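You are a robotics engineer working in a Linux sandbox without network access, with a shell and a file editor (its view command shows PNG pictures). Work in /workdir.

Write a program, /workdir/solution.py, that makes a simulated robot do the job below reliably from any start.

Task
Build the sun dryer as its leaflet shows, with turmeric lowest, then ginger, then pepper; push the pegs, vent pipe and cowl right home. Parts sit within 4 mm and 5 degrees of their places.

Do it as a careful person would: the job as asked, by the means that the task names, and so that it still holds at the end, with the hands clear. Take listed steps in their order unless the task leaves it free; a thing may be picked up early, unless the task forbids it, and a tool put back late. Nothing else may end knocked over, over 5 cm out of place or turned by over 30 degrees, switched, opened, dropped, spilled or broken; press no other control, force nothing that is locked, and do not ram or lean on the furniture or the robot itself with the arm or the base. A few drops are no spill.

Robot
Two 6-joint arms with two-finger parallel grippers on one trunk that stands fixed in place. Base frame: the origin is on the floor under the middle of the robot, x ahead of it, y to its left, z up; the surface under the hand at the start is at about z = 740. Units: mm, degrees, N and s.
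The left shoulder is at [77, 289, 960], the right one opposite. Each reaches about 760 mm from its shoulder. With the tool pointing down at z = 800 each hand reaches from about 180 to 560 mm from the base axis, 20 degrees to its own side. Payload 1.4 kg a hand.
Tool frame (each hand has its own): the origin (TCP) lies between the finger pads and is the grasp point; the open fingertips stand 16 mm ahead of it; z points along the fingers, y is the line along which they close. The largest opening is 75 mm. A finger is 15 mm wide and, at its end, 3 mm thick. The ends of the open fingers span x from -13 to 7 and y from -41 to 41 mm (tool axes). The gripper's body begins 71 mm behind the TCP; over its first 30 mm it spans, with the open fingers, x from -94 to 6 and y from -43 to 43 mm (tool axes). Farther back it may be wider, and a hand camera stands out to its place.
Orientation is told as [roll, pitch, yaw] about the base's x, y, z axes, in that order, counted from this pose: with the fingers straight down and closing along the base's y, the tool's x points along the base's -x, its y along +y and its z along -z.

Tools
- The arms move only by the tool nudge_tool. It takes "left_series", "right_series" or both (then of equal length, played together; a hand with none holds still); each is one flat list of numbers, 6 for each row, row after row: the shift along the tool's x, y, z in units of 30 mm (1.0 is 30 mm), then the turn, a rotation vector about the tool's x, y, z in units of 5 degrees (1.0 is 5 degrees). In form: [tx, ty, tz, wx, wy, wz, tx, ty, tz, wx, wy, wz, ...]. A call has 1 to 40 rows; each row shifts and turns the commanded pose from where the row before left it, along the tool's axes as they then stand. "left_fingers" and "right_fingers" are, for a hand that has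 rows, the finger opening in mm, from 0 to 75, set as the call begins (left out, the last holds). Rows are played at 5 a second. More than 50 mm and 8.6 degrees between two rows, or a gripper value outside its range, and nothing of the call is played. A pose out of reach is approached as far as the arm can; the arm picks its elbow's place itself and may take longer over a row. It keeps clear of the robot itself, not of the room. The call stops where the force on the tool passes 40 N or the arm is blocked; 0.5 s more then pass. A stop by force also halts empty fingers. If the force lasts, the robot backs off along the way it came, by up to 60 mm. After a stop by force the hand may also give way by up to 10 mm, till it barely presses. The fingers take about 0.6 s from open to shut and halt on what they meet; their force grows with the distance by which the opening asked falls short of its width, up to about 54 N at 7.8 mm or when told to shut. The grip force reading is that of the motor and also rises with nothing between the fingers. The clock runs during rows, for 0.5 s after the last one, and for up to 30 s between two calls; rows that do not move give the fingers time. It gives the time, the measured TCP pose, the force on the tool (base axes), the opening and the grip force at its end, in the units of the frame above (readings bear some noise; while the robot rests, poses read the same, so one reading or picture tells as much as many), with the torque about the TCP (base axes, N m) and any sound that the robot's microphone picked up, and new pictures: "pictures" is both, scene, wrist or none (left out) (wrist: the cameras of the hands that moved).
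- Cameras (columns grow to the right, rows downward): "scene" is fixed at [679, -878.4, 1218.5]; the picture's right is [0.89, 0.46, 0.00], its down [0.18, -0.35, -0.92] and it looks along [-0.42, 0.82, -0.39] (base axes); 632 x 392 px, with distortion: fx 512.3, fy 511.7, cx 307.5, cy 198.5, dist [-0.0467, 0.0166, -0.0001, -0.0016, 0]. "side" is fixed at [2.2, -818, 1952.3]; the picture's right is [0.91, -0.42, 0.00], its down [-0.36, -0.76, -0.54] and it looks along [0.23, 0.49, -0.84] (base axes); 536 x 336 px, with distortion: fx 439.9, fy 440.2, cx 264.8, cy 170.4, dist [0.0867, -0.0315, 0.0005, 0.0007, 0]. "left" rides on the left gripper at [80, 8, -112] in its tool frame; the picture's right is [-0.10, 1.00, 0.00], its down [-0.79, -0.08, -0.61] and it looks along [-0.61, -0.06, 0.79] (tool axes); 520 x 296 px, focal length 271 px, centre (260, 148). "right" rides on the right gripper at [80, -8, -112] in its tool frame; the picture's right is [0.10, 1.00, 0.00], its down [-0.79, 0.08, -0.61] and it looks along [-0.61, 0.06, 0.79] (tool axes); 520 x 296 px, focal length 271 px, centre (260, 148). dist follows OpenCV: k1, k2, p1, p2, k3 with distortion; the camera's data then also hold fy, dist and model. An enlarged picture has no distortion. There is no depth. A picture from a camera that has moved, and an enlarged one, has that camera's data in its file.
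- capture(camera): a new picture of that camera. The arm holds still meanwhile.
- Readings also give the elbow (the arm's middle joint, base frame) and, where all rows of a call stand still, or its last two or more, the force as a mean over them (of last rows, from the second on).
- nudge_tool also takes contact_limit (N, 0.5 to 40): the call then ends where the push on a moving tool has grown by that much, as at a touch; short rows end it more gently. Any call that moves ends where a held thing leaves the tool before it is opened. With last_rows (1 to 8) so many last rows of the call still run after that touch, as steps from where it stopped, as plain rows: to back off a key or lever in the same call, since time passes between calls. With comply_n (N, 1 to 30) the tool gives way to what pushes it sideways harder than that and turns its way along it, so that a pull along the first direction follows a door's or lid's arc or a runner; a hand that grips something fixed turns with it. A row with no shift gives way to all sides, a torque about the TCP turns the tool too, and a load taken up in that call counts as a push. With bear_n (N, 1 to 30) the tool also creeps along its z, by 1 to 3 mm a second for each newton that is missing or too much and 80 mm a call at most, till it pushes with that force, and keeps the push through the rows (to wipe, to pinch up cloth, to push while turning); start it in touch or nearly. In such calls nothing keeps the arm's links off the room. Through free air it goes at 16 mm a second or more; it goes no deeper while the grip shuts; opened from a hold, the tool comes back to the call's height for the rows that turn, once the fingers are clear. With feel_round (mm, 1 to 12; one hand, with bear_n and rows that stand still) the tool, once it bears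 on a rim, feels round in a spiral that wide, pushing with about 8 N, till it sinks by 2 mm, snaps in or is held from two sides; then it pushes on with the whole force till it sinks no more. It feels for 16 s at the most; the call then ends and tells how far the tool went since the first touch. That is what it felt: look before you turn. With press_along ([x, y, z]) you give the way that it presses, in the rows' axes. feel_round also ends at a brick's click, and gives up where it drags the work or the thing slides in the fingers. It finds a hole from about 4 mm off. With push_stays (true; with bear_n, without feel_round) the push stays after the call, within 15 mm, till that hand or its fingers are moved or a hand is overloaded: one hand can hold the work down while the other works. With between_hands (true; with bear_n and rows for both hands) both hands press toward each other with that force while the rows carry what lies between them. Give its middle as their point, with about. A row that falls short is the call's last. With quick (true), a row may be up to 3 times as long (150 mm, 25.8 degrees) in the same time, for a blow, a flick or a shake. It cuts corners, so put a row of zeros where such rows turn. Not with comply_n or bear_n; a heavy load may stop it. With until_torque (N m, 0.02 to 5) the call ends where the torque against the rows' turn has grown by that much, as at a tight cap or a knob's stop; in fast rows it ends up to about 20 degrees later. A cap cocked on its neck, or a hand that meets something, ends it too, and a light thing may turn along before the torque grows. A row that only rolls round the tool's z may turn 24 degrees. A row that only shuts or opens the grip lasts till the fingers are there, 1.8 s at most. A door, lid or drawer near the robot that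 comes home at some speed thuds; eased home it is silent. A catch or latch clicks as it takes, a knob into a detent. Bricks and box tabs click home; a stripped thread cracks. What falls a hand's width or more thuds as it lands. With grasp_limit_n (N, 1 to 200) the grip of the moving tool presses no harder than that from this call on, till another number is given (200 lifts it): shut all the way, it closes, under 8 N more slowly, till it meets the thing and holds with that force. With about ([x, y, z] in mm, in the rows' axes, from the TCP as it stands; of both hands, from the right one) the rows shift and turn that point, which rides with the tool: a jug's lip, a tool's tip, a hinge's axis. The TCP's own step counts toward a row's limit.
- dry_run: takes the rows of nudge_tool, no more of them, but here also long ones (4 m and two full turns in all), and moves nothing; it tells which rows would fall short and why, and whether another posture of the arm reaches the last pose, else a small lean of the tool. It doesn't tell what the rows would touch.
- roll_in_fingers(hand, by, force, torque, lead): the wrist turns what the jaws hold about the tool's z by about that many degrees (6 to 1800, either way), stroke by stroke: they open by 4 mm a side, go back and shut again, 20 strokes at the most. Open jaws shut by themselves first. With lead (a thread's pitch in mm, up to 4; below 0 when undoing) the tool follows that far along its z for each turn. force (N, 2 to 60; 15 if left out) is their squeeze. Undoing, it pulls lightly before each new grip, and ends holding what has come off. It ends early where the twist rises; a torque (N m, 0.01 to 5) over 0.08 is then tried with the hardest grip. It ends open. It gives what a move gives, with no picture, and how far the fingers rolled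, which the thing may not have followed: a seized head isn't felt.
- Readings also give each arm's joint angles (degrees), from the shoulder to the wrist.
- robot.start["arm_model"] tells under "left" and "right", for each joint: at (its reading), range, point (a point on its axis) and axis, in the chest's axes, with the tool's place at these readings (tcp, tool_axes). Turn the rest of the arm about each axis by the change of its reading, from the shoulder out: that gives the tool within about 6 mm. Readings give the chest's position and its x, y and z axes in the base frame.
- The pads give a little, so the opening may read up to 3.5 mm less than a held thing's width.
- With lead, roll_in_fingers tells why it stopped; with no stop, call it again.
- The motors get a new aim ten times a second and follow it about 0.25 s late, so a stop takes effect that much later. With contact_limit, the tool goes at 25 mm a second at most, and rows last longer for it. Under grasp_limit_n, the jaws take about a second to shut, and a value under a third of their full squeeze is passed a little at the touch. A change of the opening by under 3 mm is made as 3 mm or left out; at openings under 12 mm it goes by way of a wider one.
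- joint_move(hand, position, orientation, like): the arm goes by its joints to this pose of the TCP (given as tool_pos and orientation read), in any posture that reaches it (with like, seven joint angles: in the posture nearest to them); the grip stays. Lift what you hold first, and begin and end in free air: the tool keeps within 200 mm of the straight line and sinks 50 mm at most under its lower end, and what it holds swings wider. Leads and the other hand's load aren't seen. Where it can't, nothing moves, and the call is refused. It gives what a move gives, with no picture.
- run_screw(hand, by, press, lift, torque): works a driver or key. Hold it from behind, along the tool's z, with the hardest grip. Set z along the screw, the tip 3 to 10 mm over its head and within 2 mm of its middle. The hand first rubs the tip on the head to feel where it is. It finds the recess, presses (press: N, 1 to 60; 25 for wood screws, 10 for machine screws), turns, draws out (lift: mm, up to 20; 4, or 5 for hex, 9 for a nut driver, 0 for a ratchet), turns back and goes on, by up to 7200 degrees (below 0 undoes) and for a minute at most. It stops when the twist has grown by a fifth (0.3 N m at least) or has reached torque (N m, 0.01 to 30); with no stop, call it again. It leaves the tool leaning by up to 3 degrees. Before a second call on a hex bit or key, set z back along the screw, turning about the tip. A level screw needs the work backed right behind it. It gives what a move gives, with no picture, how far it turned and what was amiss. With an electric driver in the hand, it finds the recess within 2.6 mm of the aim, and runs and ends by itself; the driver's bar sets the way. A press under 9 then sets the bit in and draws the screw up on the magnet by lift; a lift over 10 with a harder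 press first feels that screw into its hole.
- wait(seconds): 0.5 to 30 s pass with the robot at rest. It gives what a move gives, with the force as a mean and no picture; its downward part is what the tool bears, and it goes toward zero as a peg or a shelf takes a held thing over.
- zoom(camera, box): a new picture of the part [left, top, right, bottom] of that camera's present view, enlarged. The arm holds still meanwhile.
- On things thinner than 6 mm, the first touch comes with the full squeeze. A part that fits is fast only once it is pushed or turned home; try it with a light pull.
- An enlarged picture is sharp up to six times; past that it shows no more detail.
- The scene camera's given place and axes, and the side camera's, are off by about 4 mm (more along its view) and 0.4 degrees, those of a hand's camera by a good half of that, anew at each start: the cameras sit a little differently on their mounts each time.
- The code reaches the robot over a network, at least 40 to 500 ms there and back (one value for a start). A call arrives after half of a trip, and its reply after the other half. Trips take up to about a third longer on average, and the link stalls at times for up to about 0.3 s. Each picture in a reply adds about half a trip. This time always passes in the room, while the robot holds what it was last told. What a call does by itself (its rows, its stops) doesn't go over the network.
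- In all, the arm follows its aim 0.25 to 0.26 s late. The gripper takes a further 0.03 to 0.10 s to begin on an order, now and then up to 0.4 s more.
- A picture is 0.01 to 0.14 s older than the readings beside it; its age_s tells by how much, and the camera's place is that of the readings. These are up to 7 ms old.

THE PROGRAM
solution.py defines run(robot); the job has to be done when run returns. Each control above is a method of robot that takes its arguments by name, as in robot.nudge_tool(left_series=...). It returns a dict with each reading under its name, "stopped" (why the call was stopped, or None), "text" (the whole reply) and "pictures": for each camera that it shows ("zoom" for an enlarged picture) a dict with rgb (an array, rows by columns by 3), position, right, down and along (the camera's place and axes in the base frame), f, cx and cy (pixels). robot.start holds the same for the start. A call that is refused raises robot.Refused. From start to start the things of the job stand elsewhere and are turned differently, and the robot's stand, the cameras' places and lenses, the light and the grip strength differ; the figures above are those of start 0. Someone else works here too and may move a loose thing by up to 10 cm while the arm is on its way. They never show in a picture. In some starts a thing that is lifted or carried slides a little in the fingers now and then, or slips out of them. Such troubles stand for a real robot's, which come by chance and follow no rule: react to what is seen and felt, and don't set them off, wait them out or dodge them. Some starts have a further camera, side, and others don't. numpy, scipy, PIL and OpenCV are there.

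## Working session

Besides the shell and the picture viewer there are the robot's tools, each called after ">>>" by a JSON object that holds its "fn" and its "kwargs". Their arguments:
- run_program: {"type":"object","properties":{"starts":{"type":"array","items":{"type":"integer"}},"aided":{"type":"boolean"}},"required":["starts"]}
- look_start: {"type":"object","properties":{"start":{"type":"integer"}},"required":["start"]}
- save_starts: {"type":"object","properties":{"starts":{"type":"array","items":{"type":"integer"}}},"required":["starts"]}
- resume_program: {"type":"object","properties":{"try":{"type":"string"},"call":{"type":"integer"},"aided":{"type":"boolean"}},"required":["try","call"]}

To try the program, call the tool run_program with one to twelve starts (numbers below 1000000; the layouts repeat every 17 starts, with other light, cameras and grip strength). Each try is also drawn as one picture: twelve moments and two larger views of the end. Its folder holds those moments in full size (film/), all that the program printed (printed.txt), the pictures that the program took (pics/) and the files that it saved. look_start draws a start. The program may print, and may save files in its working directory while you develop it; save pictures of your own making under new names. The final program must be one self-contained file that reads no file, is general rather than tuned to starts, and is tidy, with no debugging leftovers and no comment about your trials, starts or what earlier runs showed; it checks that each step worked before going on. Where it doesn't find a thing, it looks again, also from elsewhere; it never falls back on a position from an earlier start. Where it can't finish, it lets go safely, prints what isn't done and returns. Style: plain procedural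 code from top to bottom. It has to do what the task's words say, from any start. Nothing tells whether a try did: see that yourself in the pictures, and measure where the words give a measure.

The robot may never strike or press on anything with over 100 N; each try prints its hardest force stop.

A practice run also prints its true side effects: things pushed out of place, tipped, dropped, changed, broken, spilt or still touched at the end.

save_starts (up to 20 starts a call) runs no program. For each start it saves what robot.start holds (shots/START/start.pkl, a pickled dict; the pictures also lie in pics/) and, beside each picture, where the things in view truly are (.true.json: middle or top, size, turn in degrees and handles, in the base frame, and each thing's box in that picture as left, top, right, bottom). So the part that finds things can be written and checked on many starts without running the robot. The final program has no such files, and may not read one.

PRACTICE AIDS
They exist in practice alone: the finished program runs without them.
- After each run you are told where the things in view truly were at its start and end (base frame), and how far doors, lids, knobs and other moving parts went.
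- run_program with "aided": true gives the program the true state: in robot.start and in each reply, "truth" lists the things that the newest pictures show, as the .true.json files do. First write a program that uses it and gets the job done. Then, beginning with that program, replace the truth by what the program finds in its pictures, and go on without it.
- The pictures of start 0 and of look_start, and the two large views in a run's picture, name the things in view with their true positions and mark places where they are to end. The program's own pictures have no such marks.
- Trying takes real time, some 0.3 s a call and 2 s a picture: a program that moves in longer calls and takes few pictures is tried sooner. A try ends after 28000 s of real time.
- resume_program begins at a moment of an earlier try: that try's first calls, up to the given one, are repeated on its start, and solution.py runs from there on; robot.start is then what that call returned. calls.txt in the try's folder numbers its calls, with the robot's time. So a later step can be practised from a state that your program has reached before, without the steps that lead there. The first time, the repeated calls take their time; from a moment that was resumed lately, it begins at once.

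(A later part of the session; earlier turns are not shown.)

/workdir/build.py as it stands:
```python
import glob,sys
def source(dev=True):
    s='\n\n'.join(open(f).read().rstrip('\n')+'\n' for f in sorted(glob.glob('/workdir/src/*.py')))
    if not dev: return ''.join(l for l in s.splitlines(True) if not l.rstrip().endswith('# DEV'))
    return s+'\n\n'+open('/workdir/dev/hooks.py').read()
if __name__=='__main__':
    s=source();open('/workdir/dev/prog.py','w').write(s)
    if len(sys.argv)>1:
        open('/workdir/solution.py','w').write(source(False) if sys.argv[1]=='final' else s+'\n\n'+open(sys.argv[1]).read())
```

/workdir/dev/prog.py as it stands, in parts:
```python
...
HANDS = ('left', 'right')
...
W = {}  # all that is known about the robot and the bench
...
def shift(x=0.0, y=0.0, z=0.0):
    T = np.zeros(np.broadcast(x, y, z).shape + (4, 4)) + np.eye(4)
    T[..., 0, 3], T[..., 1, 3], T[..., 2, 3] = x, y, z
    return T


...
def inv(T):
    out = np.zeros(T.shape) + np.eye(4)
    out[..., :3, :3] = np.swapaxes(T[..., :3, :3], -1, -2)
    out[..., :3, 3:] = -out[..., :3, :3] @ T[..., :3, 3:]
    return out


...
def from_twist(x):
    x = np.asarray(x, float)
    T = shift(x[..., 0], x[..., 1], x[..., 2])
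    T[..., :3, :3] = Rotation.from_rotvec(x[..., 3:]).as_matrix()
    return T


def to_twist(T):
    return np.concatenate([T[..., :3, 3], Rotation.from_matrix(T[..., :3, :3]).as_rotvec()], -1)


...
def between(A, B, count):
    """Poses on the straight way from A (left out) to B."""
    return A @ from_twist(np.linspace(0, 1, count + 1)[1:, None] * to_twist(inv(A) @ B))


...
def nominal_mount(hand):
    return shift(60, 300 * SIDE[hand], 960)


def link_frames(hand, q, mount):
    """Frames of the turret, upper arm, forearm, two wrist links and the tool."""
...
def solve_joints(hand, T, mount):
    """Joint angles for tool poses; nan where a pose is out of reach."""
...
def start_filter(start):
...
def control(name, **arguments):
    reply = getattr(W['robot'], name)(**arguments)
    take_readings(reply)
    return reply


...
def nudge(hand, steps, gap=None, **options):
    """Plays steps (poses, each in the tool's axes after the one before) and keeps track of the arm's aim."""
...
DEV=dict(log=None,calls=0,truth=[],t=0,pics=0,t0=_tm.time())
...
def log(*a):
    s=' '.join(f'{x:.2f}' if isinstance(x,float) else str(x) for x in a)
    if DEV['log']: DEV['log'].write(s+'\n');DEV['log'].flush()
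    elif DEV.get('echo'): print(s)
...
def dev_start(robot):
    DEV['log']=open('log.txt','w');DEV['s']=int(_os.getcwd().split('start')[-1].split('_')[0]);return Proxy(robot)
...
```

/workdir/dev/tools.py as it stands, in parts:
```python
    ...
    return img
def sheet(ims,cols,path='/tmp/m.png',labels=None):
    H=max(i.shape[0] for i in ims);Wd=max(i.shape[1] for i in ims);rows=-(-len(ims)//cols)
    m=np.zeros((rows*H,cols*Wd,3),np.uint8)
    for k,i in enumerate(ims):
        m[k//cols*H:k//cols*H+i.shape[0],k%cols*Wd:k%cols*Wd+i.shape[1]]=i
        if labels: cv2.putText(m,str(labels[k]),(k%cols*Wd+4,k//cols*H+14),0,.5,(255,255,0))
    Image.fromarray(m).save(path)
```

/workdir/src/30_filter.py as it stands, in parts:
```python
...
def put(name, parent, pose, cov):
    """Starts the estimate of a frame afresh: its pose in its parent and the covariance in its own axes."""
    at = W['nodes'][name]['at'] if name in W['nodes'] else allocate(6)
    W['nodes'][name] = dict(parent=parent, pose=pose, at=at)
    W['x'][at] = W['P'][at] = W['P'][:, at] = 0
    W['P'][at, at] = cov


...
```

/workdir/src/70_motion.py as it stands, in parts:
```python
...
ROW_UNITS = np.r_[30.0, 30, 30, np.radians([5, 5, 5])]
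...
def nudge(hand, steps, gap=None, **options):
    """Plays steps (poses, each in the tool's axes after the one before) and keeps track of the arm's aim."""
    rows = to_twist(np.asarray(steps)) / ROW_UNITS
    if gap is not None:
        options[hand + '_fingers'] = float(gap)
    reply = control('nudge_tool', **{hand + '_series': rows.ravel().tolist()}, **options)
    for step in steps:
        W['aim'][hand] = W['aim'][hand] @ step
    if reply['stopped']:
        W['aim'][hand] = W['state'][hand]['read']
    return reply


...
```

View /workdir/runs/011_start5/film.png

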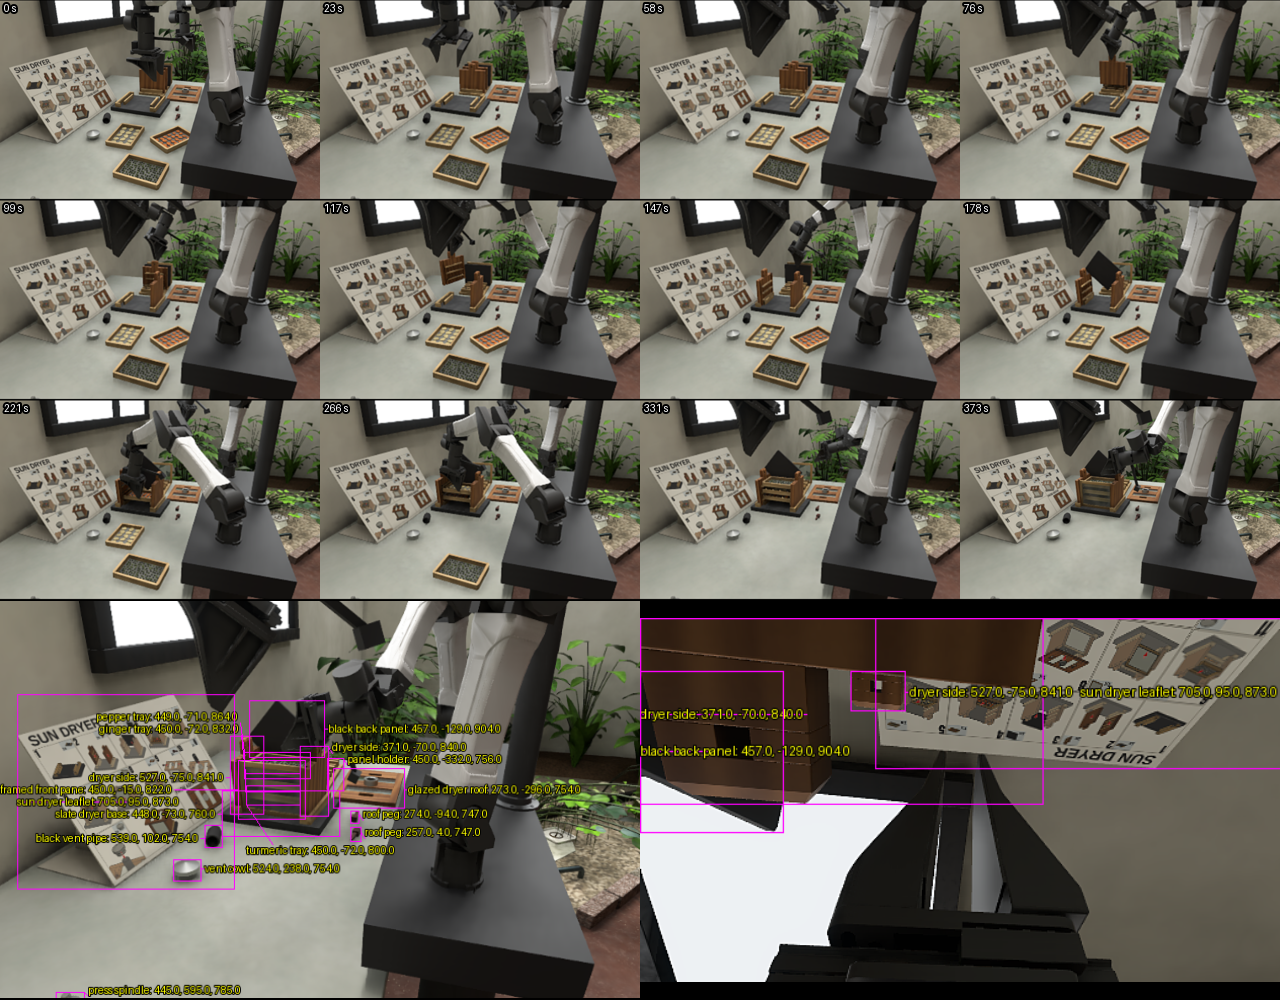

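```bash
cd /workdir && awk '/checkpoint back/{p=1} /checkpoint turmeric/{p=0} p' runs/011_start5/log.txt | cut -c1-260 | grep -v "fit .*\(leaflet\|holder\|base\|side\)" ; echo; awk '/checkpoint ginger/{p=1} p' runs/011_start14/log.txt | cut -c1-200
```

```text
== checkpoint back call 90 cpu 4 wall 148
plan back right 9.21 [ -3.     0.   121.2    0.   150.01  -0.  ]
  [91] 139s nudge_tool right n22 329.4mm pos[414.8, -370.2, 935.7] F[-1.6, -0.1, -0.8] gap13.9 g0.0 right_fingers=14.0
  [92] 139s capture camera=right
      fit right f271 back m0.87 n150 w0.8 d1.3mm 0.3deg
      fit right f271 pane m0.82 n222 w0.5 d0.3mm 0.2deg
  [93] 139s zoom camera=right box=[139, 0, 391, 143]
      fit right f560 back m0.96 n321 w0.9 d0.9mm 0.1deg
    truth back in base [-14.73 293.87  73.6 ] est [-13.47 294.35  73.49] yaw 2.00 est 1.90 tilt 0 [752.0, 876.0] [156.0, 6.0, 124.0]
  [94] 140s nudge_tool right n5 51.0mm pos[449.4, -369.8, 898.4] F[-2.9, 0.4, -1.2] gap13.9 g0.0 
  [95] 141s nudge_tool right n1 1.1mm pos[450.5, -369.2, 899.0] F[-0.6, -0.3, 0.0] gap13.9 g0.2 
  [96] 142s nudge_tool right n1 1.2mm pos[449.7, -369.0, 898.4] F[2.4, -2.0, -0.1] gap13.9 g0.1 
  [97] 143s nudge_tool right n4 18.0mm pos[448.9, -370.9, 882.9] F[-0.8, 0.1, 2.1] gap13.9 g0.1 
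  [98] 144s nudge_tool right n1 2.3mm pos[449.8, -370.8, 879.5] F[-1.8, 0.8, 1.5] gap13.9 g0.1 
  [99] 145s nudge_tool right n1 2.3mm pos[449.6, -368.2, 879.2] F[1.9, -0.7, -0.2] gap13.9 g0.1 
  [100] 146s nudge_tool right n1 2.8mm pos[449.9, -370.1, 880.9] F[-0.5, -0.8, -1.6] gap13.9 g0.1 
  before grip [ 0.57  0.59 -0.01 -0.25 -0.07  0.1 ]
  [101] 147s nudge_tool right n3 0.0mm pos[449.9, -370.1, 881.0] F[-0.54, -0.03, -0.38] gap5.3 g54.0 right_fingers=0.0
  [102] 149s nudge_tool right n9 48.0mm pos[449.1, -369.8, 927.0] F[0.8, -0.1, -1.4] gap5.3 g53.7 
  [103] 153s nudge_tool right n13 244.2mm pos[437.8, -167.0, 1052.8] F[-2.1, -0.7, -2.9] gap5.3 g54.3 
  [104] 154s nudge_tool right n5 53.0mm pos[439.3, -122.1, 1025.6] F[-3.3, -2.4, -2.7] gap5.3 g53.7 
  [105] 154s zoom camera=right box=[109, 0, 438, 188]
      fit right f427 back m0.70 n244 w9.7 d8.6mm 4.0deg
  [106] 154s zoom camera=scene box=[191, 83, 385, 203]
      fit scene f1430 back m0.23 n354 w1.0 d1.5mm 0.1deg
  doubt 1.20 in hand [-6.59 -2.68 -4.63 -1.55  3.56  0.82]
  [107] 156s nudge_tool right n2 5.0mm pos[441.7, -123.2, 1028.5] F[1.5, 1.4, -0.9] gap5.3 g53.8 
  [108] 156s nudge_tool right n1 1.5mm pos[441.1, -123.8, 1028.9] F[3.1, 0.8, 0.8] gap5.3 g53.9 
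  [109] 157s nudge_tool right n1 1.1mm pos[442.5, -122.5, 1030.4] F[4.0, 0.7, 1.1] gap5.3 g53.7 
  [110] 158s nudge_tool right n1 2.8mm pos[443.0, -125.1, 1030.3] F[4.9, 2.2, 2.2] gap5.3 g54.0 
  [111] 158s zoom camera=right box=[120, 0, 429, 175]
      fit right f456 back m0.60 n262 w1.6 d0.7mm 0.3deg
  [112] 158s zoom camera=scene box=[186, 80, 384, 203]
      fit scene f1395 back m0.25 n340 w1.0 d1.4mm 0.2deg
  doubt 1.20 in hand [-6.59 -2.68 -4.65 -1.55  3.56  0.82]
    truth back in base [ -3.82  56.3  223.83] est [ -1.08  57.66 219.17] yaw -3.00 est -2.20 tilt 4 [897.0, 1032.0] [156.0, 6.0, 124.0]
  [113] 159s nudge_tool right n1 0.6mm pos[443.3, -125.7, 1031.2] F[-1.1, 0.0, -0.6] gap5.3 g54.5 
  [114] 160s nudge_tool right n1 3.0mm pos[441.3, -124.8, 1029.0] F[2.6, 1.2, -0.2] gap5.3 g53.6 
  [115] 160s nudge_tool right n1 1.8mm pos[441.6, -123.6, 1029.3] F[-0.6, -1.5, -2.1] gap5.3 g54.2 
  [116] 161s nudge_tool right n1 0.8mm pos[441.6, -123.6, 1029.5] F[-1.5, -1.0, -1.9] gap5.3 g53.4 
== checkpoint hover back call 116 cpu 5 wall 183
  [117] 164s nudge_tool right n12 46.3mm pos[444.9, -125.6, 1003.6] F[-5.1, -1.4, -1.3] gap5.3 g54.0 contact_limit=15 STOPPED stopped in row 12 (right hand): the force on the tool changed by as much as was asked; the commanded pose now lies on the row's line, 
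  at (0, 0, 90) [  8.1   -1.59 110.5    0.09  -2.15  -0.32]
  [118] 166s nudge_tool right n17 65.7mm pos[450.8, -125.4, 1001.7] F[-3.6, -2.2, 0.5] gap5.3 g54.2 contact_limit=15 STOPPED stopped in row 5 (right hand): the force on the tool changed by as much as was asked; the commanded pose now lies on the row's line, as
  at (0, 0, 45) [ 18.68  -0.21 108.58   0.48  -4.27  -0.75]
  [119] 167s nudge_tool right n28 111.2mm pos[454.7, -125.9, 1001.1] F[-3.5, -1.9, -0.2] gap5.3 g53.8 contact_limit=15 STOPPED stopped in row 5 (right hand): the force on the tool changed by as much as was asked; the commanded pose now lies on the row's line, 
  at (0, 0, -2) [ 25.38   0.6  108.06   0.68  -5.67  -0.77]
  lead [0. 0. 0. 0. 0. 0.]
  [120] 168s nudge_tool right n1 0.0mm pos[454.7, -125.9, 1001.1] F[-3.59, -1.42, 0.49] gap5.3 g53.7 
  [121] 169s nudge_tool right n3 0.0mm pos[454.2, -124.9, 1000.5] F[-2.99, -1.81, -0.71] gap14.2 g0.0 right_fingers=14.0
  [122] 171s nudge_tool right n3 18.0mm pos[453.7, -124.4, 1017.0] F[-2.9, -2.2, -1.7] gap14.2 g0.1 
  [123] 172s nudge_tool right n4 25.8mm pos[455.8, -127.9, 1044.0] F[-3.1, -1.1, -2.9] gap14.2 g0.1 
  [124] 172s zoom camera=right box=[168, 0, 385, 124]
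      fit right f647 back m0.26 n330 w5.3 d0.6mm 1.0deg
  [125] 172s zoom camera=scene box=[220, 90, 339, 164]
      fit scene f2318 back m0.09 n524 w2.3 d0.6mm 0.6deg
  result back [ 25.49   0.7  108.13   0.68  -5.67  -0.77]
    truth back in base [ -7.81  56.08 162.83] est [-19.36  57.99 189.82] yaw -4.00 est -3.00 tilt 38 [806.0, 1000.0] [156.0, 6.0, 124.0]

== checkpoint ginger call 160 cpu 7 wall 248
plan ginger left 12.74 [-36.   -45.7   26.     0.   180.01   0.  ]
  [161] 232s nudge_tool left n11 165.7mm pos[270.4, 92.4, 985.6] F[-2.2, 2.5, -1.6] gap15.0 g0.1 left_fingers=14.6
  [162] 235s nudge_tool left n16 284.0mm pos[403.6, 280.8, 834.1] F[-0.9, -0.4, 1.9] gap15.0 g0.0 left_fingers=14.6
  [163] 235s capture camera=left
      fit left f271 ginger m0.98 n437 w0.9 d0.9mm 0.2deg
      fit left f271 pipe m0.88 n70 w0.5 d0.4mm 0.1deg
      fit left f271 base m0.99 n55 w0.3 d0.1mm 0.0deg
      fit left f271 leaflet m0.88 n31 w0.6 d1.9mm 0.6deg
  [164] 235s zoom camera=left box=[174, 0, 504, 187]
      fit left f427 ginger m0.98 n443 w0.7 d0.4mm 0.1deg
    truth ginger in base [-235.92    7.73    8.67] est [-236.7     7.5     8.54] yaw -94.00 est -93.90 tilt 0 [740.0, 758.0] [141.0, 98.0, 18.0]
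  [165] 237s nudge_tool left n5 46.3mm pos[408.6, 281.0, 788.4] F[-0.8, 0.0, 2.0] gap15.0 g0.2 
  [166] 238s nudge_tool left n1 1.4mm pos[407.5, 281.2, 787.9] F[0.4, 0.0, 0.5] gap15.0 g0.1 
  [167] 239s nudge_tool left n4 17.9mm pos[407.1, 282.1, 769.8] F[1.2, -0.3, 0.6] gap15.0 g0.0 
  [168] 240s nudge_tool left n1 0.8mm pos[408.2, 282.3, 770.2] F[-1.5, 0.6, 1.1] gap15.0 g0.0 
  [169] 241s nudge_tool left n1 2.6mm pos[407.2, 280.2, 769.5] F[0.6, 0.1, 0.4] gap15.0 g0.2 
  [170] 242s nudge_tool left n1 0.5mm pos[407.2, 280.2, 769.5] F[-0.2, 1.2, 0.4] gap15.0 g0.0 
  before grip [-0.25  0.06 -0.5  -0.11 -0.16 -0.06]
  [171] 243s nudge_tool left n3 0.0mm pos[405.7, 280.2, 768.8] F[1.49, -0.04, -0.56] gap0.0 g41.8 left_fingers=0.0
SETBACK the fingers missed it
```

```bash
cd /workdir && grep -h -A12 "checkpoint hover \(tur\|gin\|pep\|pane\|back\)" runs/011_start14/log.txt | cut -c1-200 | grep -v fit;  grep -h -A12 "checkpoint hover \(tur\|pane\)" runs/011_start5/log.txt | cut -c1-200 | grep -v fit; grep -h "result\|in hand\|^plan" runs/011_start*/log.txt
```

```text
== checkpoint hover back call 115 cpu 5 wall 168
  [116] 161s nudge_tool right n13 49.9mm pos[488.0, 3.0, 971.0] F[3.4, 1.0, 1.5] gap5.2 g55.0 contact_limit=15
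  at (0, 0, 90) [ 0.91  1.58 89.59  0.33  0.    0.02]
  [117] 164s nudge_tool right n12 45.0mm pos[490.1, 0.9, 928.0] F[0.9, 0.2, 1.0] gap5.2 g54.9 contact_limit=15
  at (0, 0, 45) [-0.15  0.72 46.58  0.4   0.01 -0.13]
  [118] 167s nudge_tool right n13 48.9mm pos[489.2, 2.6, 880.3] F[2.0, 0.0, 3.9] gap5.2 g55.2 contact_limit=15
  at (0, 0, -2) [-0.01  0.37 -1.12  0.08 -0.    0.14]
  lead [-0.02 -0.1   2.44  0.47 -0.22 -0.62]
  [119] 168s nudge_tool right n1 2.4mm pos[490.2, 1.5, 880.2] F[-6.7, -1.9, -1.5] gap5.2 g54.8 
  [120] 170s nudge_tool right n3 0.0mm pos[490.0, 1.7, 880.5] F[-0.34, -0.02, 0.04] gap14.3 g0.1 right_fingers=14.0
  [121] 171s nudge_tool right n3 18.0mm pos[490.7, 1.5, 896.3] F[-0.5, 0.5, -1.1] gap14.3 g0.0 
  [122] 172s nudge_tool right n4 26.2mm pos[490.0, 1.5, 923.1] F[2.5, 0.0, -2.0] gap14.3 g0.1 
  [123] 172s zoom camera=right box=[199, 0, 385, 106]
--
== checkpoint hover turmeric call 149 cpu 6 wall 232
  [150] 214s nudge_tool left n11 43.1mm pos[295.1, 39.7, 823.4] F[-0.9, 3.0, 0.0] gap5.9 g54.7 contact_limit=15
  at (0, -90, 3) [-0.63 90.28  4.11 -0.22  0.28  0.55]
  [151] 218s nudge_tool left n12 45.9mm pos[340.6, 39.9, 823.4] F[-3.4, 3.0, -0.3] gap5.9 g54.9 contact_limit=15
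  at (0, -45, 3) [ 0.97 45.58  3.69  0.03 -0.07 -0.06]
  [152] 220s nudge_tool left n12 45.6mm pos[386.4, 36.0, 822.4] F[-2.6, 2.1, -0.6] gap5.9 g54.9 contact_limit=15
  at (0, 0, 3) [-0.96 -0.34  2.83 -0.17  0.14 -0.07]
  [153] 221s nudge_tool left n2 4.7mm pos[386.2, 37.4, 819.6] F[-1.7, 0.7, 2.0] gap5.9 g55.2 contact_limit=15
  at (0, 0, -2) [ 0.51  0.01 -0.2   0.03 -0.04 -0.07]
  lead [-0.86  1.05  1.99  0.09  0.2   0.07]
  [154] 222s nudge_tool left n1 2.4mm pos[386.1, 37.5, 820.0] F[2.3, -3.2, 1.4] gap5.9 g54.9 
  [155] 224s nudge_tool left n3 0.0mm pos[385.4, 38.5, 818.9] F[2.07, -2.18, 0.44] gap15.0 g0.0 left_fingers=14.6
  [156] 225s nudge_tool left n3 18.0mm pos[386.0, 38.5, 835.6] F[1.5, -2.8, -1.7] gap15.0 g0.1 
== checkpoint hover turmeric call 154 cpu 6 wall 241
  [155] 216s nudge_tool left n11 42.0mm pos[444.1, 62.5, 821.1] F[-2.7, 2.8, -0.6] gap5.9 g53.4 contact_limit=15
  at (0, -90, 3) [ -1.39 -87.62   5.72   0.72   0.31  -0.68]
  [156] 218s nudge_tool left n11 42.9mm pos[441.6, 21.0, 820.5] F[-3.4, 4.0, -0.8] gap5.9 g53.8 contact_limit=15
  at (0, -45, 3) [ -0.34 -46.3    3.74  -0.03  -0.34  -0.1 ]
  [157] 221s nudge_tool left n12 46.2mm pos[439.1, -25.7, 819.5] F[-5.6, 5.1, -1.7] gap5.9 g54.4 contact_limit=15
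  at (0, 0, 3) [ 0.54  0.55  2.09 -0.05 -0.18  0.01]
  [158] 222s nudge_tool left n2 5.1mm pos[441.0, -23.9, 817.5] F[4.4, -3.9, 6.8] gap5.9 g53.9 contact_limit=15
  at (0, 0, -2) [-0.49 -0.09  0.18 -0.05  0.12  0.13]
  lead [ 2.89 -2.77 -0.21 -0.07 -0.23 -0.08]
  [159] 223s nudge_tool left n1 4.0mm pos[441.8, -23.0, 817.7] F[1.2, -3.6, 4.6] gap5.9 g53.6 
  [160] 225s nudge_tool left n3 0.0mm pos[441.2, -24.2, 818.1] F[-0.93, 0.79, -0.03] gap14.9 g0.0 left_fingers=14.6
  [161] 227s nudge_tool left n3 18.0mm pos[442.4, -20.3, 831.9] F[6.7, -5.8, -0.1] gap14.9 g0.0 
--
== checkpoint hover pane call 262 cpu 12 wall 402
  [263] 362s nudge_tool right n13 49.6mm pos[401.4, -7.3, 984.4] F[0.5, 0.3, 0.9] gap5.0 g53.9 contact_limit=15
  at (0, 0, 90) [-1.44 -0.54 88.66 -0.04  0.22  0.12]
  [264] 365s nudge_tool right n11 43.9mm pos[402.2, -6.0, 938.7] F[-2.4, -0.4, 2.1] gap5.0 g53.8 contact_limit=15
  at (0, 0, 45) [-1.25 -0.17 42.93 -0.53  0.51  0.08]
  [265] 368s nudge_tool right n12 45.2mm pos[400.9, -6.4, 893.9] F[-6.6, -1.7, 6.0] gap5.0 g54.2 contact_limit=15
  at (0, 0, -2) [-0.08 -2.84 -1.42 -1.03  0.01 -0.09]
  lead [-6.24  0.22  5.61  0.09 -1.58  1.94]
  [266] 369s nudge_tool right n1 8.4mm pos[397.7, -4.2, 894.1] F[2.6, 1.0, 0.1] gap5.0 g54.2 
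  [267] 370s nudge_tool right n3 0.0mm pos[397.2, -4.4, 893.6] F[1.62, 1.2, -0.79] gap13.9 g0.1 right_fingers=14.0
  [268] 371s nudge_tool right n3 18.0mm pos[397.1, -6.1, 907.9] F[0.9, -1.0, -2.0] gap13.9 g0.1 
  [269] 372s nudge_tool right n4 27.8mm pos[399.3, -4.2, 935.2] F[0.2, 0.5, -2.0] gap13.9 g0.1 
  [270] 372s zoom camera=right box=[250, 0, 395, 83]
plan side 1 right 7.18 [  -0.     -4.24  150.24 -100.85  100.85   41.77]
  doubt 0.59 in hand [-0.09 -0.42  0.63 -0.01  0.01  0.09]
  doubt 0.64 in hand [-0.11 -0.04  0.58  0.03  0.02  0.04]
  result side 1 [ 0.46 -0.52  0.21 -0.11 -0.05  0.08]
plan side 2 right 6.38 [  0.     3.44 150.91 107.29 107.29 -33.83]
  doubt 0.42 in hand [-0.22  0.62 -0.01  0.16  0.08 -0.06]
  doubt 0.42 in hand [-0.22  0.68  0.05  0.19  0.09 -0.06]
  result side 2 [-0.85  0.25  0.16  0.07  0.   -0.06]
plan back right 10.36 [ -4.46   0.   120.01   0.   132.01  -0.  ]
  doubt 0.67 in hand [ 0.4   0.31 -0.01  0.12 -0.01 -0.02]
  doubt 0.61 in hand [0.39 0.31 0.01 0.11 0.   0.  ]
  result back [-0.08 -1.35 -0.95 -0.77 -0.95 -0.33]
plan turmeric left 12.98 [  36.     45.7    26.   -180.01    0.      0.  ]
  doubt 0.29 in hand [-0.44  0.1   1.25 -0.   -0.22  0.03]
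  doubt 0.26 in hand [-0.36  0.11  1.34  0.02 -0.2   0.03]
  result turmeric [-0.38  0.4   0.18  0.12  0.19 -0.04]
plan ginger left 12.74 [-36.   -45.7   26.     0.   180.01   0.  ]
plan side 1 right 6.61 [  -0.     -3.    151.2  -110.41  110.41   29.58]
  doubt 0.49 in hand [-0.3   0.61  0.81  0.05  0.1   0.28]
  doubt 0.47 in hand [-0.35  0.4   0.78 -0.01  0.12  0.29]
  result side 1 [ 0.21 -0.71  0.44 -0.02  0.07 -0.09]
plan side 2 right 7.98 [  0.     4.24 150.24 100.85 100.85 -41.77]
  doubt 0.55 in hand [-0.45  1.03  0.13  0.02  0.11  0.11]
  doubt 0.51 in hand [-0.44  1.21  0.05  0.05  0.11  0.12]
  result side 2 [-0.65  0.12 -0.24 -0.02 -0.   -0.16]
plan back right 9.21 [ -3.     0.   121.2    0.   150.01  -0.  ]
  doubt 1.20 in hand [-6.59 -2.68 -4.63 -1.55  3.56  0.82]
  doubt 1.20 in hand [-6.59 -2.68 -4.65 -1.55  3.56  0.82]
  result back [ 25.49   0.7  108.13   0.68  -5.67  -0.77]
plan turmeric left 14.19 [ 14.49 -45.7   25.74 179.03  -0.   -18.82]
  doubt 0.41 in hand [ 0.22 -0.09  0.4  -0.17 -0.03  0.11]
  doubt 0.37 in hand [ 0.13 -0.1   0.3  -0.19 -0.05  0.12]
  result turmeric [-1.94 -0.01  0.85  0.07  0.21  0.2 ]
plan ginger left 14.30 [-14.49  45.7   25.74   0.   168.01  -0.  ]
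  doubt 0.39 in hand [ 0.23 -0.05 -0.16 -0.1   0.11  0.05]
  doubt 0.38 in hand [ 0.16 -0.06 -0.15 -0.05  0.11  0.05]
  result ginger [ 2.29  0.52  0.75  0.06 -0.29  0.02]
plan pepper left 20.57 [-31.12 -45.7   24.96 176.08  -0.   -37.43]
  doubt 0.45 in hand [-0.95 -0.02  0.18 -0.09 -0.29 -0.01]
  doubt 0.50 in hand [-0.95 -0.03  0.19 -0.15 -0.3  -0.01]
  result pepper [-2.2  -0.7   0.74 -0.04  0.31  0.18]
plan pane right 25.30 [-41.71   0.   125.85   0.   108.01   0.  ]
  doubt 0.95 in hand [-5.3  -0.82 -4.02 -0.45  3.51  0.09]
  doubt 0.81 in hand [-5.55 -0.83 -3.86 -0.48  3.69  0.1 ]
  result pane [-1.1   1.12  0.44 -0.03  0.02  0.36]
plan roof right 14.30 [ -2.96   1.71  33.4  166.5  -44.61  29.36]
```

```bash
cd /workdir && grep STOPPED runs/011_start5/log.txt | head -2 | cut -c120-700; cat > dev/run2.py <<'E'
def run(robot):
    W['robot']=robot=dev_start(robot);start_filter(robot.start);W['seated']={};W['aim']={h:W['state'][h]['read'] for h in HANDS}
    h='right';out=[];rng=np.random.default_rng(DEV['s'])
    def rec(tag):
        qa=solve_joints(h,W['aim'][h],nominal_mount(h));q=W['state'][h]['q']
        out.append((tag,qa,q,W['aim'][h],W['state'][h]['read']));log('T',tag,'dq',q-qa,'dp',(W['state'][h]['read']-W['aim'][h])[:3,3],'F',W['state'][h]['force'])
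    def to(T,n=1,rest=0,**o):
        P=np.concatenate([W['aim'][h][None],between(W['aim'][h],T,n)]+[T[None]]*rest);nudge(h,inv(P[:-1])@P[1:],**o)
    for q in ([30,30,75,55,100,30],[10,20,90,60,85,-60]):
        T=link_frames(h,np.array(q,float),nominal_mount(h))[5]
        to(T,25);rec('arrive')
        for k in range(3): to(T);rec('zero1')
        for k in range(3): to(T,5);rec('zero5')
        for k in range(2): control('wait',seconds=2);rec('wait')
        for size in (0.5,1,2,4,10):
            for k in range(5):
                d=rng.normal(size=3);T=shift(*(d/np.linalg.norm(d)*size))@T
                to(T,1+int(size/4));rec(f'step{size}')
        for k in range(6):
            d=rng.normal(size=3);T=shift(*(d/np.linalg.norm(d)*3))@T
            to(T,1,5);rec('step3rest')
        for k in range(6):
            d=rng.normal(size=3);T=shift(*(d/np.linalg.norm(d)*3))@T
            to(T,6);rec('step3slow')
    _pk.dump(out,open('track.pkl','wb'))
E
python3 build.py dev/run2.py
```

```text
TOPPED stopped in row 12 (right hand): the force on the tool changed by as much as was asked; the commanded pose now lies on the row's line, as far along as the tool got || stopped in row 12 (right hand): the force on the tool changed by as much as was asked; the commanded pose now lies on the row's line, as far along as the tool got
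OPPED stopped in row 5 (right hand): the force on the tool changed by as much as was asked; the commanded pose now lies on the row's line, as far along as the tool got || stopped in row 5 (right hand): the force on the tool changed by as much as was asked; the commanded pose now lies on the row's line, as far along as the tool got
```

>>> {"fn": "run_program", "kwargs": {"starts": [14], "aided": true}}

```text
start 14: the program crashed; ended at 35 s after 30 calls; force stops 0; side effects: none; picture: runs/012_start14/film.png
truly, at the start (base frame, mm): slate dryer base middle [430.0, 8.0, 760.0], turned -93.0 degrees; dryer side middle [487.0, -222.0, 832.0], turned -86.0 degrees; dryer side middle [491.0, -272.0, 832.0], turned 94.0 degrees; black back panel middle [495.0, -336.0, 814.0], turned 4.0 degrees; turmeric tray middle [286.0, 291.0, 749.0], turned -88.0 degrees; ginger tray middle [451.0, 243.0, 749.0], turned -94.0 degrees; pepper tray middle [345.0, 448.0, 749.0], turned -11.0 degrees; framed front pane middle [498.0, -386.0, 814.0], turned 4.0 degrees; glazed dryer roof middle [304.0, -255.0, 754.0], turned -95.0 degrees; roof peg middle [274.0, 53.0, 747.0], turned 73.0 degrees; roof peg middle [233.0, -51.0, 747.0], turned -144.0 degrees; black vent pipe middle [580.0, 81.0, 754.0], turned -124.0 degrees; vent cowl middle [568.0, 331.0, 754.0], turned 169.0 degrees; panel holder middle [493.0, -302.0, 756.0], turned -86.0 degrees; sun dryer leaflet middle [737.0, 163.0, 873.0], turned -86.0 degrees
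truly, at the end (base frame, mm): slate dryer base middle [430.0, 8.0, 760.0], turned -93.0 degrees; dryer side middle [487.0, -222.0, 832.0], turned -86.0 degrees; dryer side middle [491.0, -272.0, 832.0], turned 94.0 degrees; black back panel middle [495.0, -336.0, 814.0], turned 4.0 degrees; turmeric tray middle [286.0, 291.0, 749.0], turned -88.0 degrees; ginger tray middle [451.0, 243.0, 749.0], turned -94.0 degrees; pepper tray middle [345.0, 448.0, 749.0], turned -11.0 degrees; framed front pane middle [498.0, -386.0, 814.0], turned 4.0 degrees; glazed dryer roof middle [304.0, -255.0, 754.0], turned -95.0 degrees; roof peg middle [274.0, 53.0, 747.0], turned 73.0 degrees; roof peg middle [233.0, -51.0, 747.0], turned -144.0 degrees; black vent pipe middle [580.0, 81.0, 754.0], turned -124.0 degrees; vent cowl middle [568.0, 331.0, 754.0], turned 169.0 degrees; panel holder middle [493.0, -302.0, 756.0], turned -86.0 degrees; sun dryer leaflet middle [737.0, 163.0, 873.0], turned -86.0 degrees
Traceback (most recent call last):
  File "solution.py", line 1345, in run
    to(T,1+int(size/4));rec(f'step{size}')
    ~~^^^^^^^^^^^^^^^^^
  File "solution.py", line 1335, in to
    P=np.concatenate([W['aim'][h][None],between(W['aim'][h],T,n)]+[T[None]]*rest);nudge(h,inv(P[:-1])@P[1:],**o)
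                                        ~~~~~~~^^^^^^^^^^^^^^^^^
  File "solution.py", line 93, in between
    return A @ from_twist(np.linspace(0, 1, count + 1)[1:, None] * to_twist(inv(A) @ B))
                                                                   ~~~~~~~~^^^^^^^^^^^^
  File "solution.py", line 66, in to_twist
    return np.concatenate([T[..., :3, 3], Rotation.from_matrix(T[..., :3, :3]).as_rotvec()], -1)
                                          ~~~~~~~~~~~~~~~~~~~~^^^^^^^^^^^^^^^^
  File "scipy/spatial/transform/_rotation.pyx", line 1143, in scipy.spatial.transform._rotation.Rotation.from_matrix
ValueError: Non-positive determinant (left-handed or null coordinate frame) in rotation matrix 0: [[ 0. -0.  0.]
 [-0.  0. -0.]
 [ 0. -0.  0.]].
```

```bash
cd /workdir && python3 - <<'E'
s=open('src/70_motion.py').read()
s=s.replace("""    for step in steps:
        W['aim'][hand] = W['aim'][hand] @ step
""","""    for step in from_twist(rows * ROW_UNITS):
        W['aim'][hand] = W['aim'][hand] @ step
""")
open('src/70_motion.py','w').write(s)
s=open('src/30_filter.py').read()
s=s.replace("dict(parent=parent, pose=pose, at=at)","dict(parent=parent, pose=from_twist(to_twist(pose)), at=at)")
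open('src/30_filter.py','w').write(s)
E
python3 build.py dev/run2.py
```

```text
(no output)
```

>>> {"fn": "run_program", "kwargs": {"starts": [14], "aided": true}}

```text
start 14: the program ran to its end; ended at 122 s after 92 calls; force stops 0; side effects: none; picture: runs/013_start14/film.png
truly, at the start (base frame, mm): slate dryer base middle [430.0, 8.0, 760.0], turned -93.0 degrees; dryer side middle [487.0, -222.0, 832.0], turned -86.0 degrees; dryer side middle [491.0, -272.0, 832.0], turned 94.0 degrees; black back panel middle [495.0, -336.0, 814.0], turned 4.0 degrees; turmeric tray middle [286.0, 291.0, 749.0], turned -88.0 degrees; ginger tray middle [451.0, 243.0, 749.0], turned -94.0 degrees; pepper tray middle [345.0, 448.0, 749.0], turned -11.0 degrees; framed front pane middle [498.0, -386.0, 814.0], turned 4.0 degrees; glazed dryer roof middle [304.0, -255.0, 754.0], turned -95.0 degrees; roof peg middle [274.0, 53.0, 747.0], turned 73.0 degrees; roof peg middle [233.0, -51.0, 747.0], turned -144.0 degrees; black vent pipe middle [580.0, 81.0, 754.0], turned -124.0 degrees; vent cowl middle [568.0, 331.0, 754.0], turned 169.0 degrees; panel holder middle [493.0, -302.0, 756.0], turned -86.0 degrees; sun dryer leaflet middle [737.0, 163.0, 873.0], turned -86.0 degrees
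truly, at the end (base frame, mm): slate dryer base middle [430.0, 8.0, 760.0], turned -93.0 degrees; dryer side middle [487.0, -222.0, 832.0], turned -86.0 degrees; dryer side middle [491.0, -272.0, 832.0], turned 94.0 degrees; black back panel middle [495.0, -336.0, 814.0], turned 4.0 degrees; turmeric tray middle [286.0, 291.0, 749.0], turned -88.0 degrees; ginger tray middle [451.0, 243.0, 749.0], turned -94.0 degrees; pepper tray middle [345.0, 448.0, 749.0], turned -11.0 degrees; framed front pane middle [498.0, -386.0, 814.0], turned 4.0 degrees; glazed dryer roof middle [304.0, -255.0, 754.0], turned -95.0 degrees; roof peg middle [274.0, 53.0, 747.0], turned 73.0 degrees; roof peg middle [233.0, -51.0, 747.0], turned -144.0 degrees; black vent pipe middle [580.0, 81.0, 754.0], turned -124.0 degrees; vent cowl middle [568.0, 331.0, 754.0], turned 169.0 degrees; panel holder middle [493.0, -302.0, 756.0], turned -86.0 degrees; sun dryer leaflet middle [737.0, 163.0, 873.0], turned -86.0 degrees
```

```bash
cd /workdir && grep "^T" runs/013_start14/log.txt | cut -c3- | head -95
```

```text
arrive dq [ 0.08  0.09 -0.39  0.2   0.03 -0.16] dp [0.41 0.74 1.18] F [0.3 0.6 0.1]
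zero1 dq [ 0.09  0.11 -0.33  0.26  0.07 -0.12] dp [0.01 0.44 0.68] F [0.4 0.8 1. ]
zero1 dq [ 0.09  0.11 -0.33  0.26  0.07 -0.12] dp [0.01 0.44 0.68] F [0.4 1.6 1.3]
zero1 dq [ 0.11  0.05 -0.21  0.21  0.08 -0.11] dp [-0.29  0.44  0.58] F [0.5 0.5 0.4]
zero5 dq [ 0.11  0.02 -0.16  0.18  0.05 -0.2 ] dp [-0.39  0.44  0.58] F [0.1 0.6 1.2]
zero5 dq [ 0.11  0.02 -0.14  0.15  0.05 -0.2 ] dp [-0.39  0.44  0.48] F [0.6 0.5 0.7]
zero5 dq [ 0.09  0.11 -0.29  0.3  -0.01 -0.2 ] dp [-0.39  0.44  0.48] F [0.6 0.3 0.1]
wait dq [ 0.09  0.08 -0.24  0.27 -0.01 -0.19] dp [-0.49  0.44  0.38] F [0.5 0.4 0.7]
wait dq [ 0.09  0.08 -0.24  0.27 -0.01 -0.19] dp [-0.49  0.44  0.38] F [-0.6  0.2  0. ]
step0.5 dq [ 0.13  0.08 -0.3   0.34  0.   -0.16] dp [-0.66  0.69  0.68] F [-0.3 -0.4  0. ]
step0.5 dq [ 0.14  0.24 -0.5   0.44  0.09 -0.14] dp [-0.21  0.75  0.48] F [ 0.3  0.3 -0.3]
step0.5 dq [ 0.11  0.19 -0.33  0.31  0.08 -0.17] dp [-0.22  0.42  0.04] F [0.2 0.2 1.2]
step0.5 dq [ 0.06  0.11 -0.25  0.25 -0.02 -0.23] dp [-0.27  0.27  0.29] F [ 0.  -0.3  0. ]
step0.5 dq [ 0.01  0.03 -0.14  0.21 -0.04 -0.28] dp [-0.34 -0.22  0.31] F [ 0.1 -0.9  0. ]
step1 dq [ 0.11  0.1  -0.12  0.14 -0.   -0.18] dp [-0.52  0.6  -0.23] F [ 0.2  0.1 -0.3]
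step1 dq [ 0.02  0.28 -0.3   0.14  0.   -0.17] dp [ 0.44  0.33 -0.64] F [-0.2 -0.4 -1.7]
step1 dq [ 0.11  0.25 -0.1  -0.02  0.03 -0.08] dp [ 0.01  0.82 -1.4 ] F [ 0.3 -0.3 -1.4]
step1 dq [ 0.04  0.05  0.26 -0.27  0.06 -0.17] dp [-0.06  0.01 -1.49] F [-0.4 -0.5 -0.9]
step1 dq [ 0.06  0.17 -0.11 -0.03  0.06 -0.15] dp [ 0.32  0.4  -0.73] F [2.6 1.9 0.7]
step2 dq [ 0.07  0.02  0.12  0.13  0.05 -0.09] dp [-1.12 -0.27 -0.86] F [-0.8 -0.2 -0.2]
step2 dq [0.07 0.14 0.1  0.05 0.09 0.  ] dp [-0.72 -0.06 -1.58] F [4.7 2.5 0.8]
step2 dq [ 0.11  0.09 -0.15  0.33  0.07 -0.06] dp [-0.97  0.12 -0.19] F [-2.  -0.8  0. ]
step2 dq [ 0.06 -0.1   0.2  -0.09  0.05  0.04] dp [-0.59  0.1  -0.27] F [-2.6 -1.2 -0.5]
step2 dq [ 0.08 -0.04  0.06 -0.05  0.17  0.22] dp [-0.08  0.24  0.08] F [-2.5 -1.  -1.1]
step4 dq [ 0.09  0.16 -0.23 -0.06  0.19  0.12] dp [0.99 0.81 0.07] F [-3.1 -2.1 -0.8]
step4 dq [-0.02  0.09 -0.33  0.14  0.03 -0.16] dp [0.79 0.04 0.88] F [-4.3 -1.6 -1. ]
step4 dq [-0.01  0.14 -0.2  -0.03  0.04 -0.15] dp [0.89 0.21 0.04] F [-3.1 -2.6 -1.5]
step4 dq [ 0.04  0.18 -0.04 -0.22 -0.15 -0.28] dp [ 0.52  1.   -0.98] F [ 0.3 -0.2 -0.3]
step4 dq [ 0.09  0.36 -0.17  0.22 -0.11 -0.23] dp [-0.77  0.59 -2.02] F [4.9 2.3 1.2]
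step10 dq [ 0.16  0.39 -0.24  0.24  0.07  0.11] dp [-0.55  0.97 -1.78] F [3.4 3.3 1.1]
step10 dq [ 0.18  0.14 -0.18 -0.13  0.34  0.38] dp [0.93 1.29 0.08] F [-3.4 -2.3 -1.3]
step10 dq [ 0.19  0.47 -0.38  0.48  0.42  0.35] dp [-0.51  0.28 -1.77] F [3.4 2.7 0.3]
step10 dq [ 0.03  0.07 -0.17  0.26  0.06 -0.25] dp [-0.36 -0.31  0.17] F [-5.1 -3.4 -0.9]
step10 dq [ 0.07  0.32 -0.3   0.51  0.1  -0.13] dp [-0.92 -0.3  -1.19] F [-0.6  0.  -0.1]
step3rest dq [ 0.07  0.06 -0.2   0.42  0.07 -0.28] dp [-0.94 -0.41  0.26] F [ 1.6 -0.2  1.3]
step3rest dq [ 0.12  0.17 -0.32  0.1   0.13 -0.11] dp [0.53 0.81 0.3 ] F [-2.3 -1.5 -1.3]
step3rest dq [ 0.15  0.14 -0.44  0.5   0.17  0.05] dp [-0.51  0.5   0.83] F [-2.4 -1.3 -0.1]
step3rest dq [ 0.18  0.37 -0.4   0.54  0.29  0.23] dp [-0.77  0.34 -1.04] F [1.2 0.4 0.3]
step3rest dq [ 0.06  0.13 -0.17  0.36  0.14 -0.09] dp [-0.72 -0.4  -0.34] F [-1.1 -1.1  0. ]
step3rest dq [ 0.15  0.34 -0.16  0.4   0.23  0.22] dp [-1.19  0.03 -2.01] F [3.2 2.3 0.6]
step3slow dq [ 0.01  0.42 -0.39  0.49  0.12 -0.1 ] dp [-0.34 -0.56 -1.51] F [3.4 1.9 0.4]
step3slow dq [-0.05  0.37 -0.26  0.43  0.13 -0.06] dp [-0.36 -1.1  -1.7 ] F [ 4.4  2.7 -0.1]
step3slow dq [ 0.07  0.01  0.06  0.25  0.15 -0.09] dp [-1.22 -0.6  -0.54] F [-4.6 -3.2 -1.3]
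step3slow dq [ 0.03 -0.11  0.34 -0.27  0.14 -0.1 ] dp [-0.23 -0.42 -0.71] F [-0.6 -1.9 -1.3]
step3slow dq [-0.    0.08 -0.02 -0.13  0.06 -0.32] dp [ 0.63 -0.09 -0.37] F [-4.  -1.2 -1. ]
step3slow dq [ 0.09  0.36 -0.18 -0.13  0.07 -0.12] dp [ 0.83  0.92 -1.61] F [ 2.4  1.8 -0.1]
arrive dq [-0.05 -0.19  0.57 -0.7   0.1   0.53] dp [ 0.05 -0.45 -1.25] F [ 2.3  1.2 -0.1]
zero1 dq [-0.06 -0.23  0.67 -0.76  0.1   0.52] dp [-0.15 -0.55 -1.45] F [2.  0.1 0.4]
zero1 dq [-0.06 -0.23  0.67 -0.76  0.1   0.52] dp [-0.15 -0.55 -1.45] F [2.3 0.  0.2]
zero1 dq [-0.06 -0.23  0.67 -0.76  0.1   0.52] dp [-0.15 -0.55 -1.45] F [ 2.4  0.3 -0.1]
zero5 dq [-0.06 -0.25  0.7  -0.77  0.1   0.52] dp [-0.25 -0.55 -1.45] F [1.8 1.1 0.1]
zero5 dq [-0.07 -0.26  0.71 -0.77  0.1   0.5 ] dp [-0.25 -0.65 -1.45] F [ 1.6  0.4 -0.1]
zero5 dq [-0.07 -0.26  0.71 -0.77  0.1   0.5 ] dp [-0.25 -0.65 -1.45] F [ 1.8  0.3 -0.5]
wait dq [-0.07 -0.28  0.72 -0.75  0.1   0.51] dp [-0.35 -0.65 -1.35] F [1.1 0.8 0.3]
wait dq [-0.07 -0.28  0.72 -0.75  0.1   0.51] dp [-0.35 -0.65 -1.35] F [1.5 1.1 0.7]
step0.5 dq [-0.03 -0.2   0.66 -0.79  0.11  0.54] dp [-0.04 -0.34 -1.6 ] F [0.2 0.4 0. ]
step0.5 dq [-0.04 -0.18  0.64 -0.79  0.11  0.54] dp [ 0.06 -0.36 -1.66] F [ 3.7  1.5 -0.2]
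step0.5 dq [-0.05 -0.17  0.59 -0.73  0.09  0.43] dp [ 0.15 -0.41 -1.46] F [3.1 0.7 0.5]
step0.5 dq [-0.06 -0.16  0.49 -0.64  0.07  0.32] dp [ 0.27 -0.42 -1.09] F [-0.6  0.3 -1.7]
step0.5 dq [-0.01 -0.26  0.6  -0.64  0.08  0.37] dp [-0.21 -0.22 -0.93] F [-1.4 -0.1 -0.8]
step1 dq [-0.11 -0.31  0.62 -0.61  0.06  0.27] dp [-0.29 -0.88 -0.76] F [-2.7  0.3 -0.6]
step1 dq [-0.09 -0.29  0.58 -0.72  0.01  0.22] dp [ 0.34 -0.46 -0.69] F [-2.3 -0.5 -1.8]
step1 dq [-0.03 -0.18  0.39 -0.65  0.04  0.38] dp [ 0.74 -0.02 -0.49] F [-0.1  0.1  0.2]
step1 dq [-0.06 -0.37  0.7  -0.78  0.05  0.45] dp [-0.1  -0.37 -0.74] F [ 0.4  0.5 -0.2]
step1 dq [-0.03 -0.18  0.61 -0.74  0.09  0.45] dp [ 0.1  -0.28 -1.49] F [1.  0.6 1.4]
step2 dq [-0.04 -0.41  0.76 -0.88  0.09  0.37] dp [ 0.1  -0.37 -0.68] F [-2.6 -1.2 -1.4]
step2 dq [-0.06 -0.22  0.58 -0.43  0.05  0.29] dp [-0.93 -0.62 -1.16] F [2.5 0.1 1.2]
step2 dq [ 0.03 -0.09  0.58 -0.55  0.02  0.08] dp [-0.44  0.12 -1.98] F [-1.  -0.2 -2.6]
step2 dq [-0.01  0.01  0.28 -0.35  0.01  0.04] dp [ 0.12 -0.07 -1.25] F [3.  0.3 0.8]
step2 dq [ 0.01  0.1   0.41 -0.43  0.05  0.04] dp [-0.17 -0.07 -2.37] F [2.6 0.5 1.2]
step4 dq [ 0.2  -0.28  0.55 -0.36  0.08  0.45] dp [-1.39  1.04 -0.73] F [-3.5  0.1 -0.4]
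step4 dq [ 0.2  -0.12  0.58 -0.66  0.16  0.65] dp [-0.43  1.01 -1.77] F [-2.1  0.1 -1. ]
step4 dq [ 0.12 -0.36  0.56 -0.62  0.16  0.61] dp [-0.32  0.52 -0.18] F [-3.7  0.2 -1.2]
step4 dq [ 0.12 -0.13  0.19 -0.1   0.17  0.45] dp [-0.73  0.33  0.01] F [0.4 0.1 0.5]
step4 dq [ 0.17 -0.24  0.5  -0.55  0.21  0.63] dp [-0.41  0.68 -0.65] F [-3.3 -0.4 -0.7]
step10 dq [ 0.07 -0.38  0.44 -0.21  0.07  0.13] dp [-1.12  0.08  0.44] F [ 0.3 -1.4  1.4]
step10 dq [ 0.07 -0.07  0.53 -0.24  0.27  0.55] dp [-1.78 -0.41 -1.89] F [3.2 0.5 0.2]
step10 dq [ 0.03 -0.37  0.36 -0.09  0.32  0.55] dp [-1.46 -0.78  0.77] F [-0.5 -0.4  1.3]
step10 dq [ 0.02 -0.04  0.4  -0.66  0.28  0.28] dp [ 0.75 -0.5  -1.33] F [3.6 0.5 0.6]
step10 dq [ 0.06 -0.29  0.53 -0.19  0.33  0.36] dp [-1.77 -0.72 -0.48] F [-3.3  0.3 -0.1]
step3rest dq [ 0.06 -0.17  0.37 -0.3   0.33  0.58] dp [-0.78 -0.48 -0.45] F [2.2 0.7 2.9]
step3rest dq [ 0.11 -0.27  0.56 -0.62  0.34  0.67] dp [-0.37 -0.05 -0.57] F [-3.6  0.1 -1.6]
step3rest dq [ 0.09 -0.14  0.31 -0.56  0.34  0.35] dp [ 0.74 -0.16 -0.25] F [-2.4 -0.1 -0.1]
step3rest dq [ 0.18  0.03  0.19 -0.18  0.35  0.48] dp [-0.52  0.24 -0.9 ] F [ 2.6  0.3 -0.6]
step3rest dq [-0.01 -0.24  0.35 -0.27  0.31  0.22] dp [-0.48 -0.99  0.08] F [-3.4  0.   0.1]
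step3rest dq [ 0.05 -0.32  0.44 -0.15  0.36  0.27] dp [-1.43 -0.82  0.18] F [-4.1  0.  -0.3]
step3slow dq [-0.03  0.08 -0.04 -0.28  0.35  0.21] dp [ 1.33 -1.01 -0.09] F [4.3 1.1 2. ]
step3slow dq [-0.07  0.01  0.33 -0.57  0.33  0.07] dp [ 0.9  -1.3  -1.29] F [2.9 0.1 0.9]
step3slow dq [-0.    0.04  0.61 -0.87  0.33  0.04] dp [ 0.8  -0.86 -2.66] F [ 0.4 -0.7 -1.7]
step3slow dq [ 0.01 -0.16  0.4  -0.63  0.32  0.28] dp [ 0.7  -0.67 -0.54] F [-2.4  1.   0. ]
step3slow dq [ 0.09 -0.12  0.39 -0.51  0.34  0.13] dp [ 0.28 -0.33 -0.76] F [1.3 0.7 0.1]
step3slow dq [-0.04  0.06  0.28 -0.48  0.27 -0.  ] dp [ 0.77 -0.99 -1.46] F [ 1.9 -0.7  0.3]
```

```bash
cd /workdir && python3 - <<'E'
import sys;sys.path.insert(0,'dev')
from tools import *
import matplotlib;matplotlib.use('Agg');import matplotlib.pyplot as plt
D=pickle.load(open('runs/013_start14/track.pkl','rb'))
qa=np.array([d[1] for d in D]);q=np.array([d[2] for d in D]);tag=np.array([d[0] for d in D])
da=np.diff(qa,axis=0);dm=np.diff(q,axis=0);e=(q-qa)[1:];ok=np.char.startswith(tag[1:],'step')
fig,ax=plt.subplots(2,6,figsize=(18,7))
c=np.where(tag[1:]=='step3slow','r',np.where(tag[1:]=='step3rest','g','b'))
for j in range(6):
    ax[0,j].scatter(da[ok,j],e[ok,j],c=c[ok],s=12);ax[0,j].set_xlim(-1.5,1.5);ax[0,j].grid()
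    ax[1,j].scatter(da[ok,j],(dm-da)[ok,j],c=c[ok],s=12);ax[1,j].set_xlim(-1.5,1.5);ax[1,j].grid()
plt.tight_layout();plt.savefig('/tmp/m.png',dpi=75)
E
```

```text
Traceback (most recent call last):
  File "<stdin>", line 3, in <module>
ModuleNotFoundError: No module named 'matplotlib'
```

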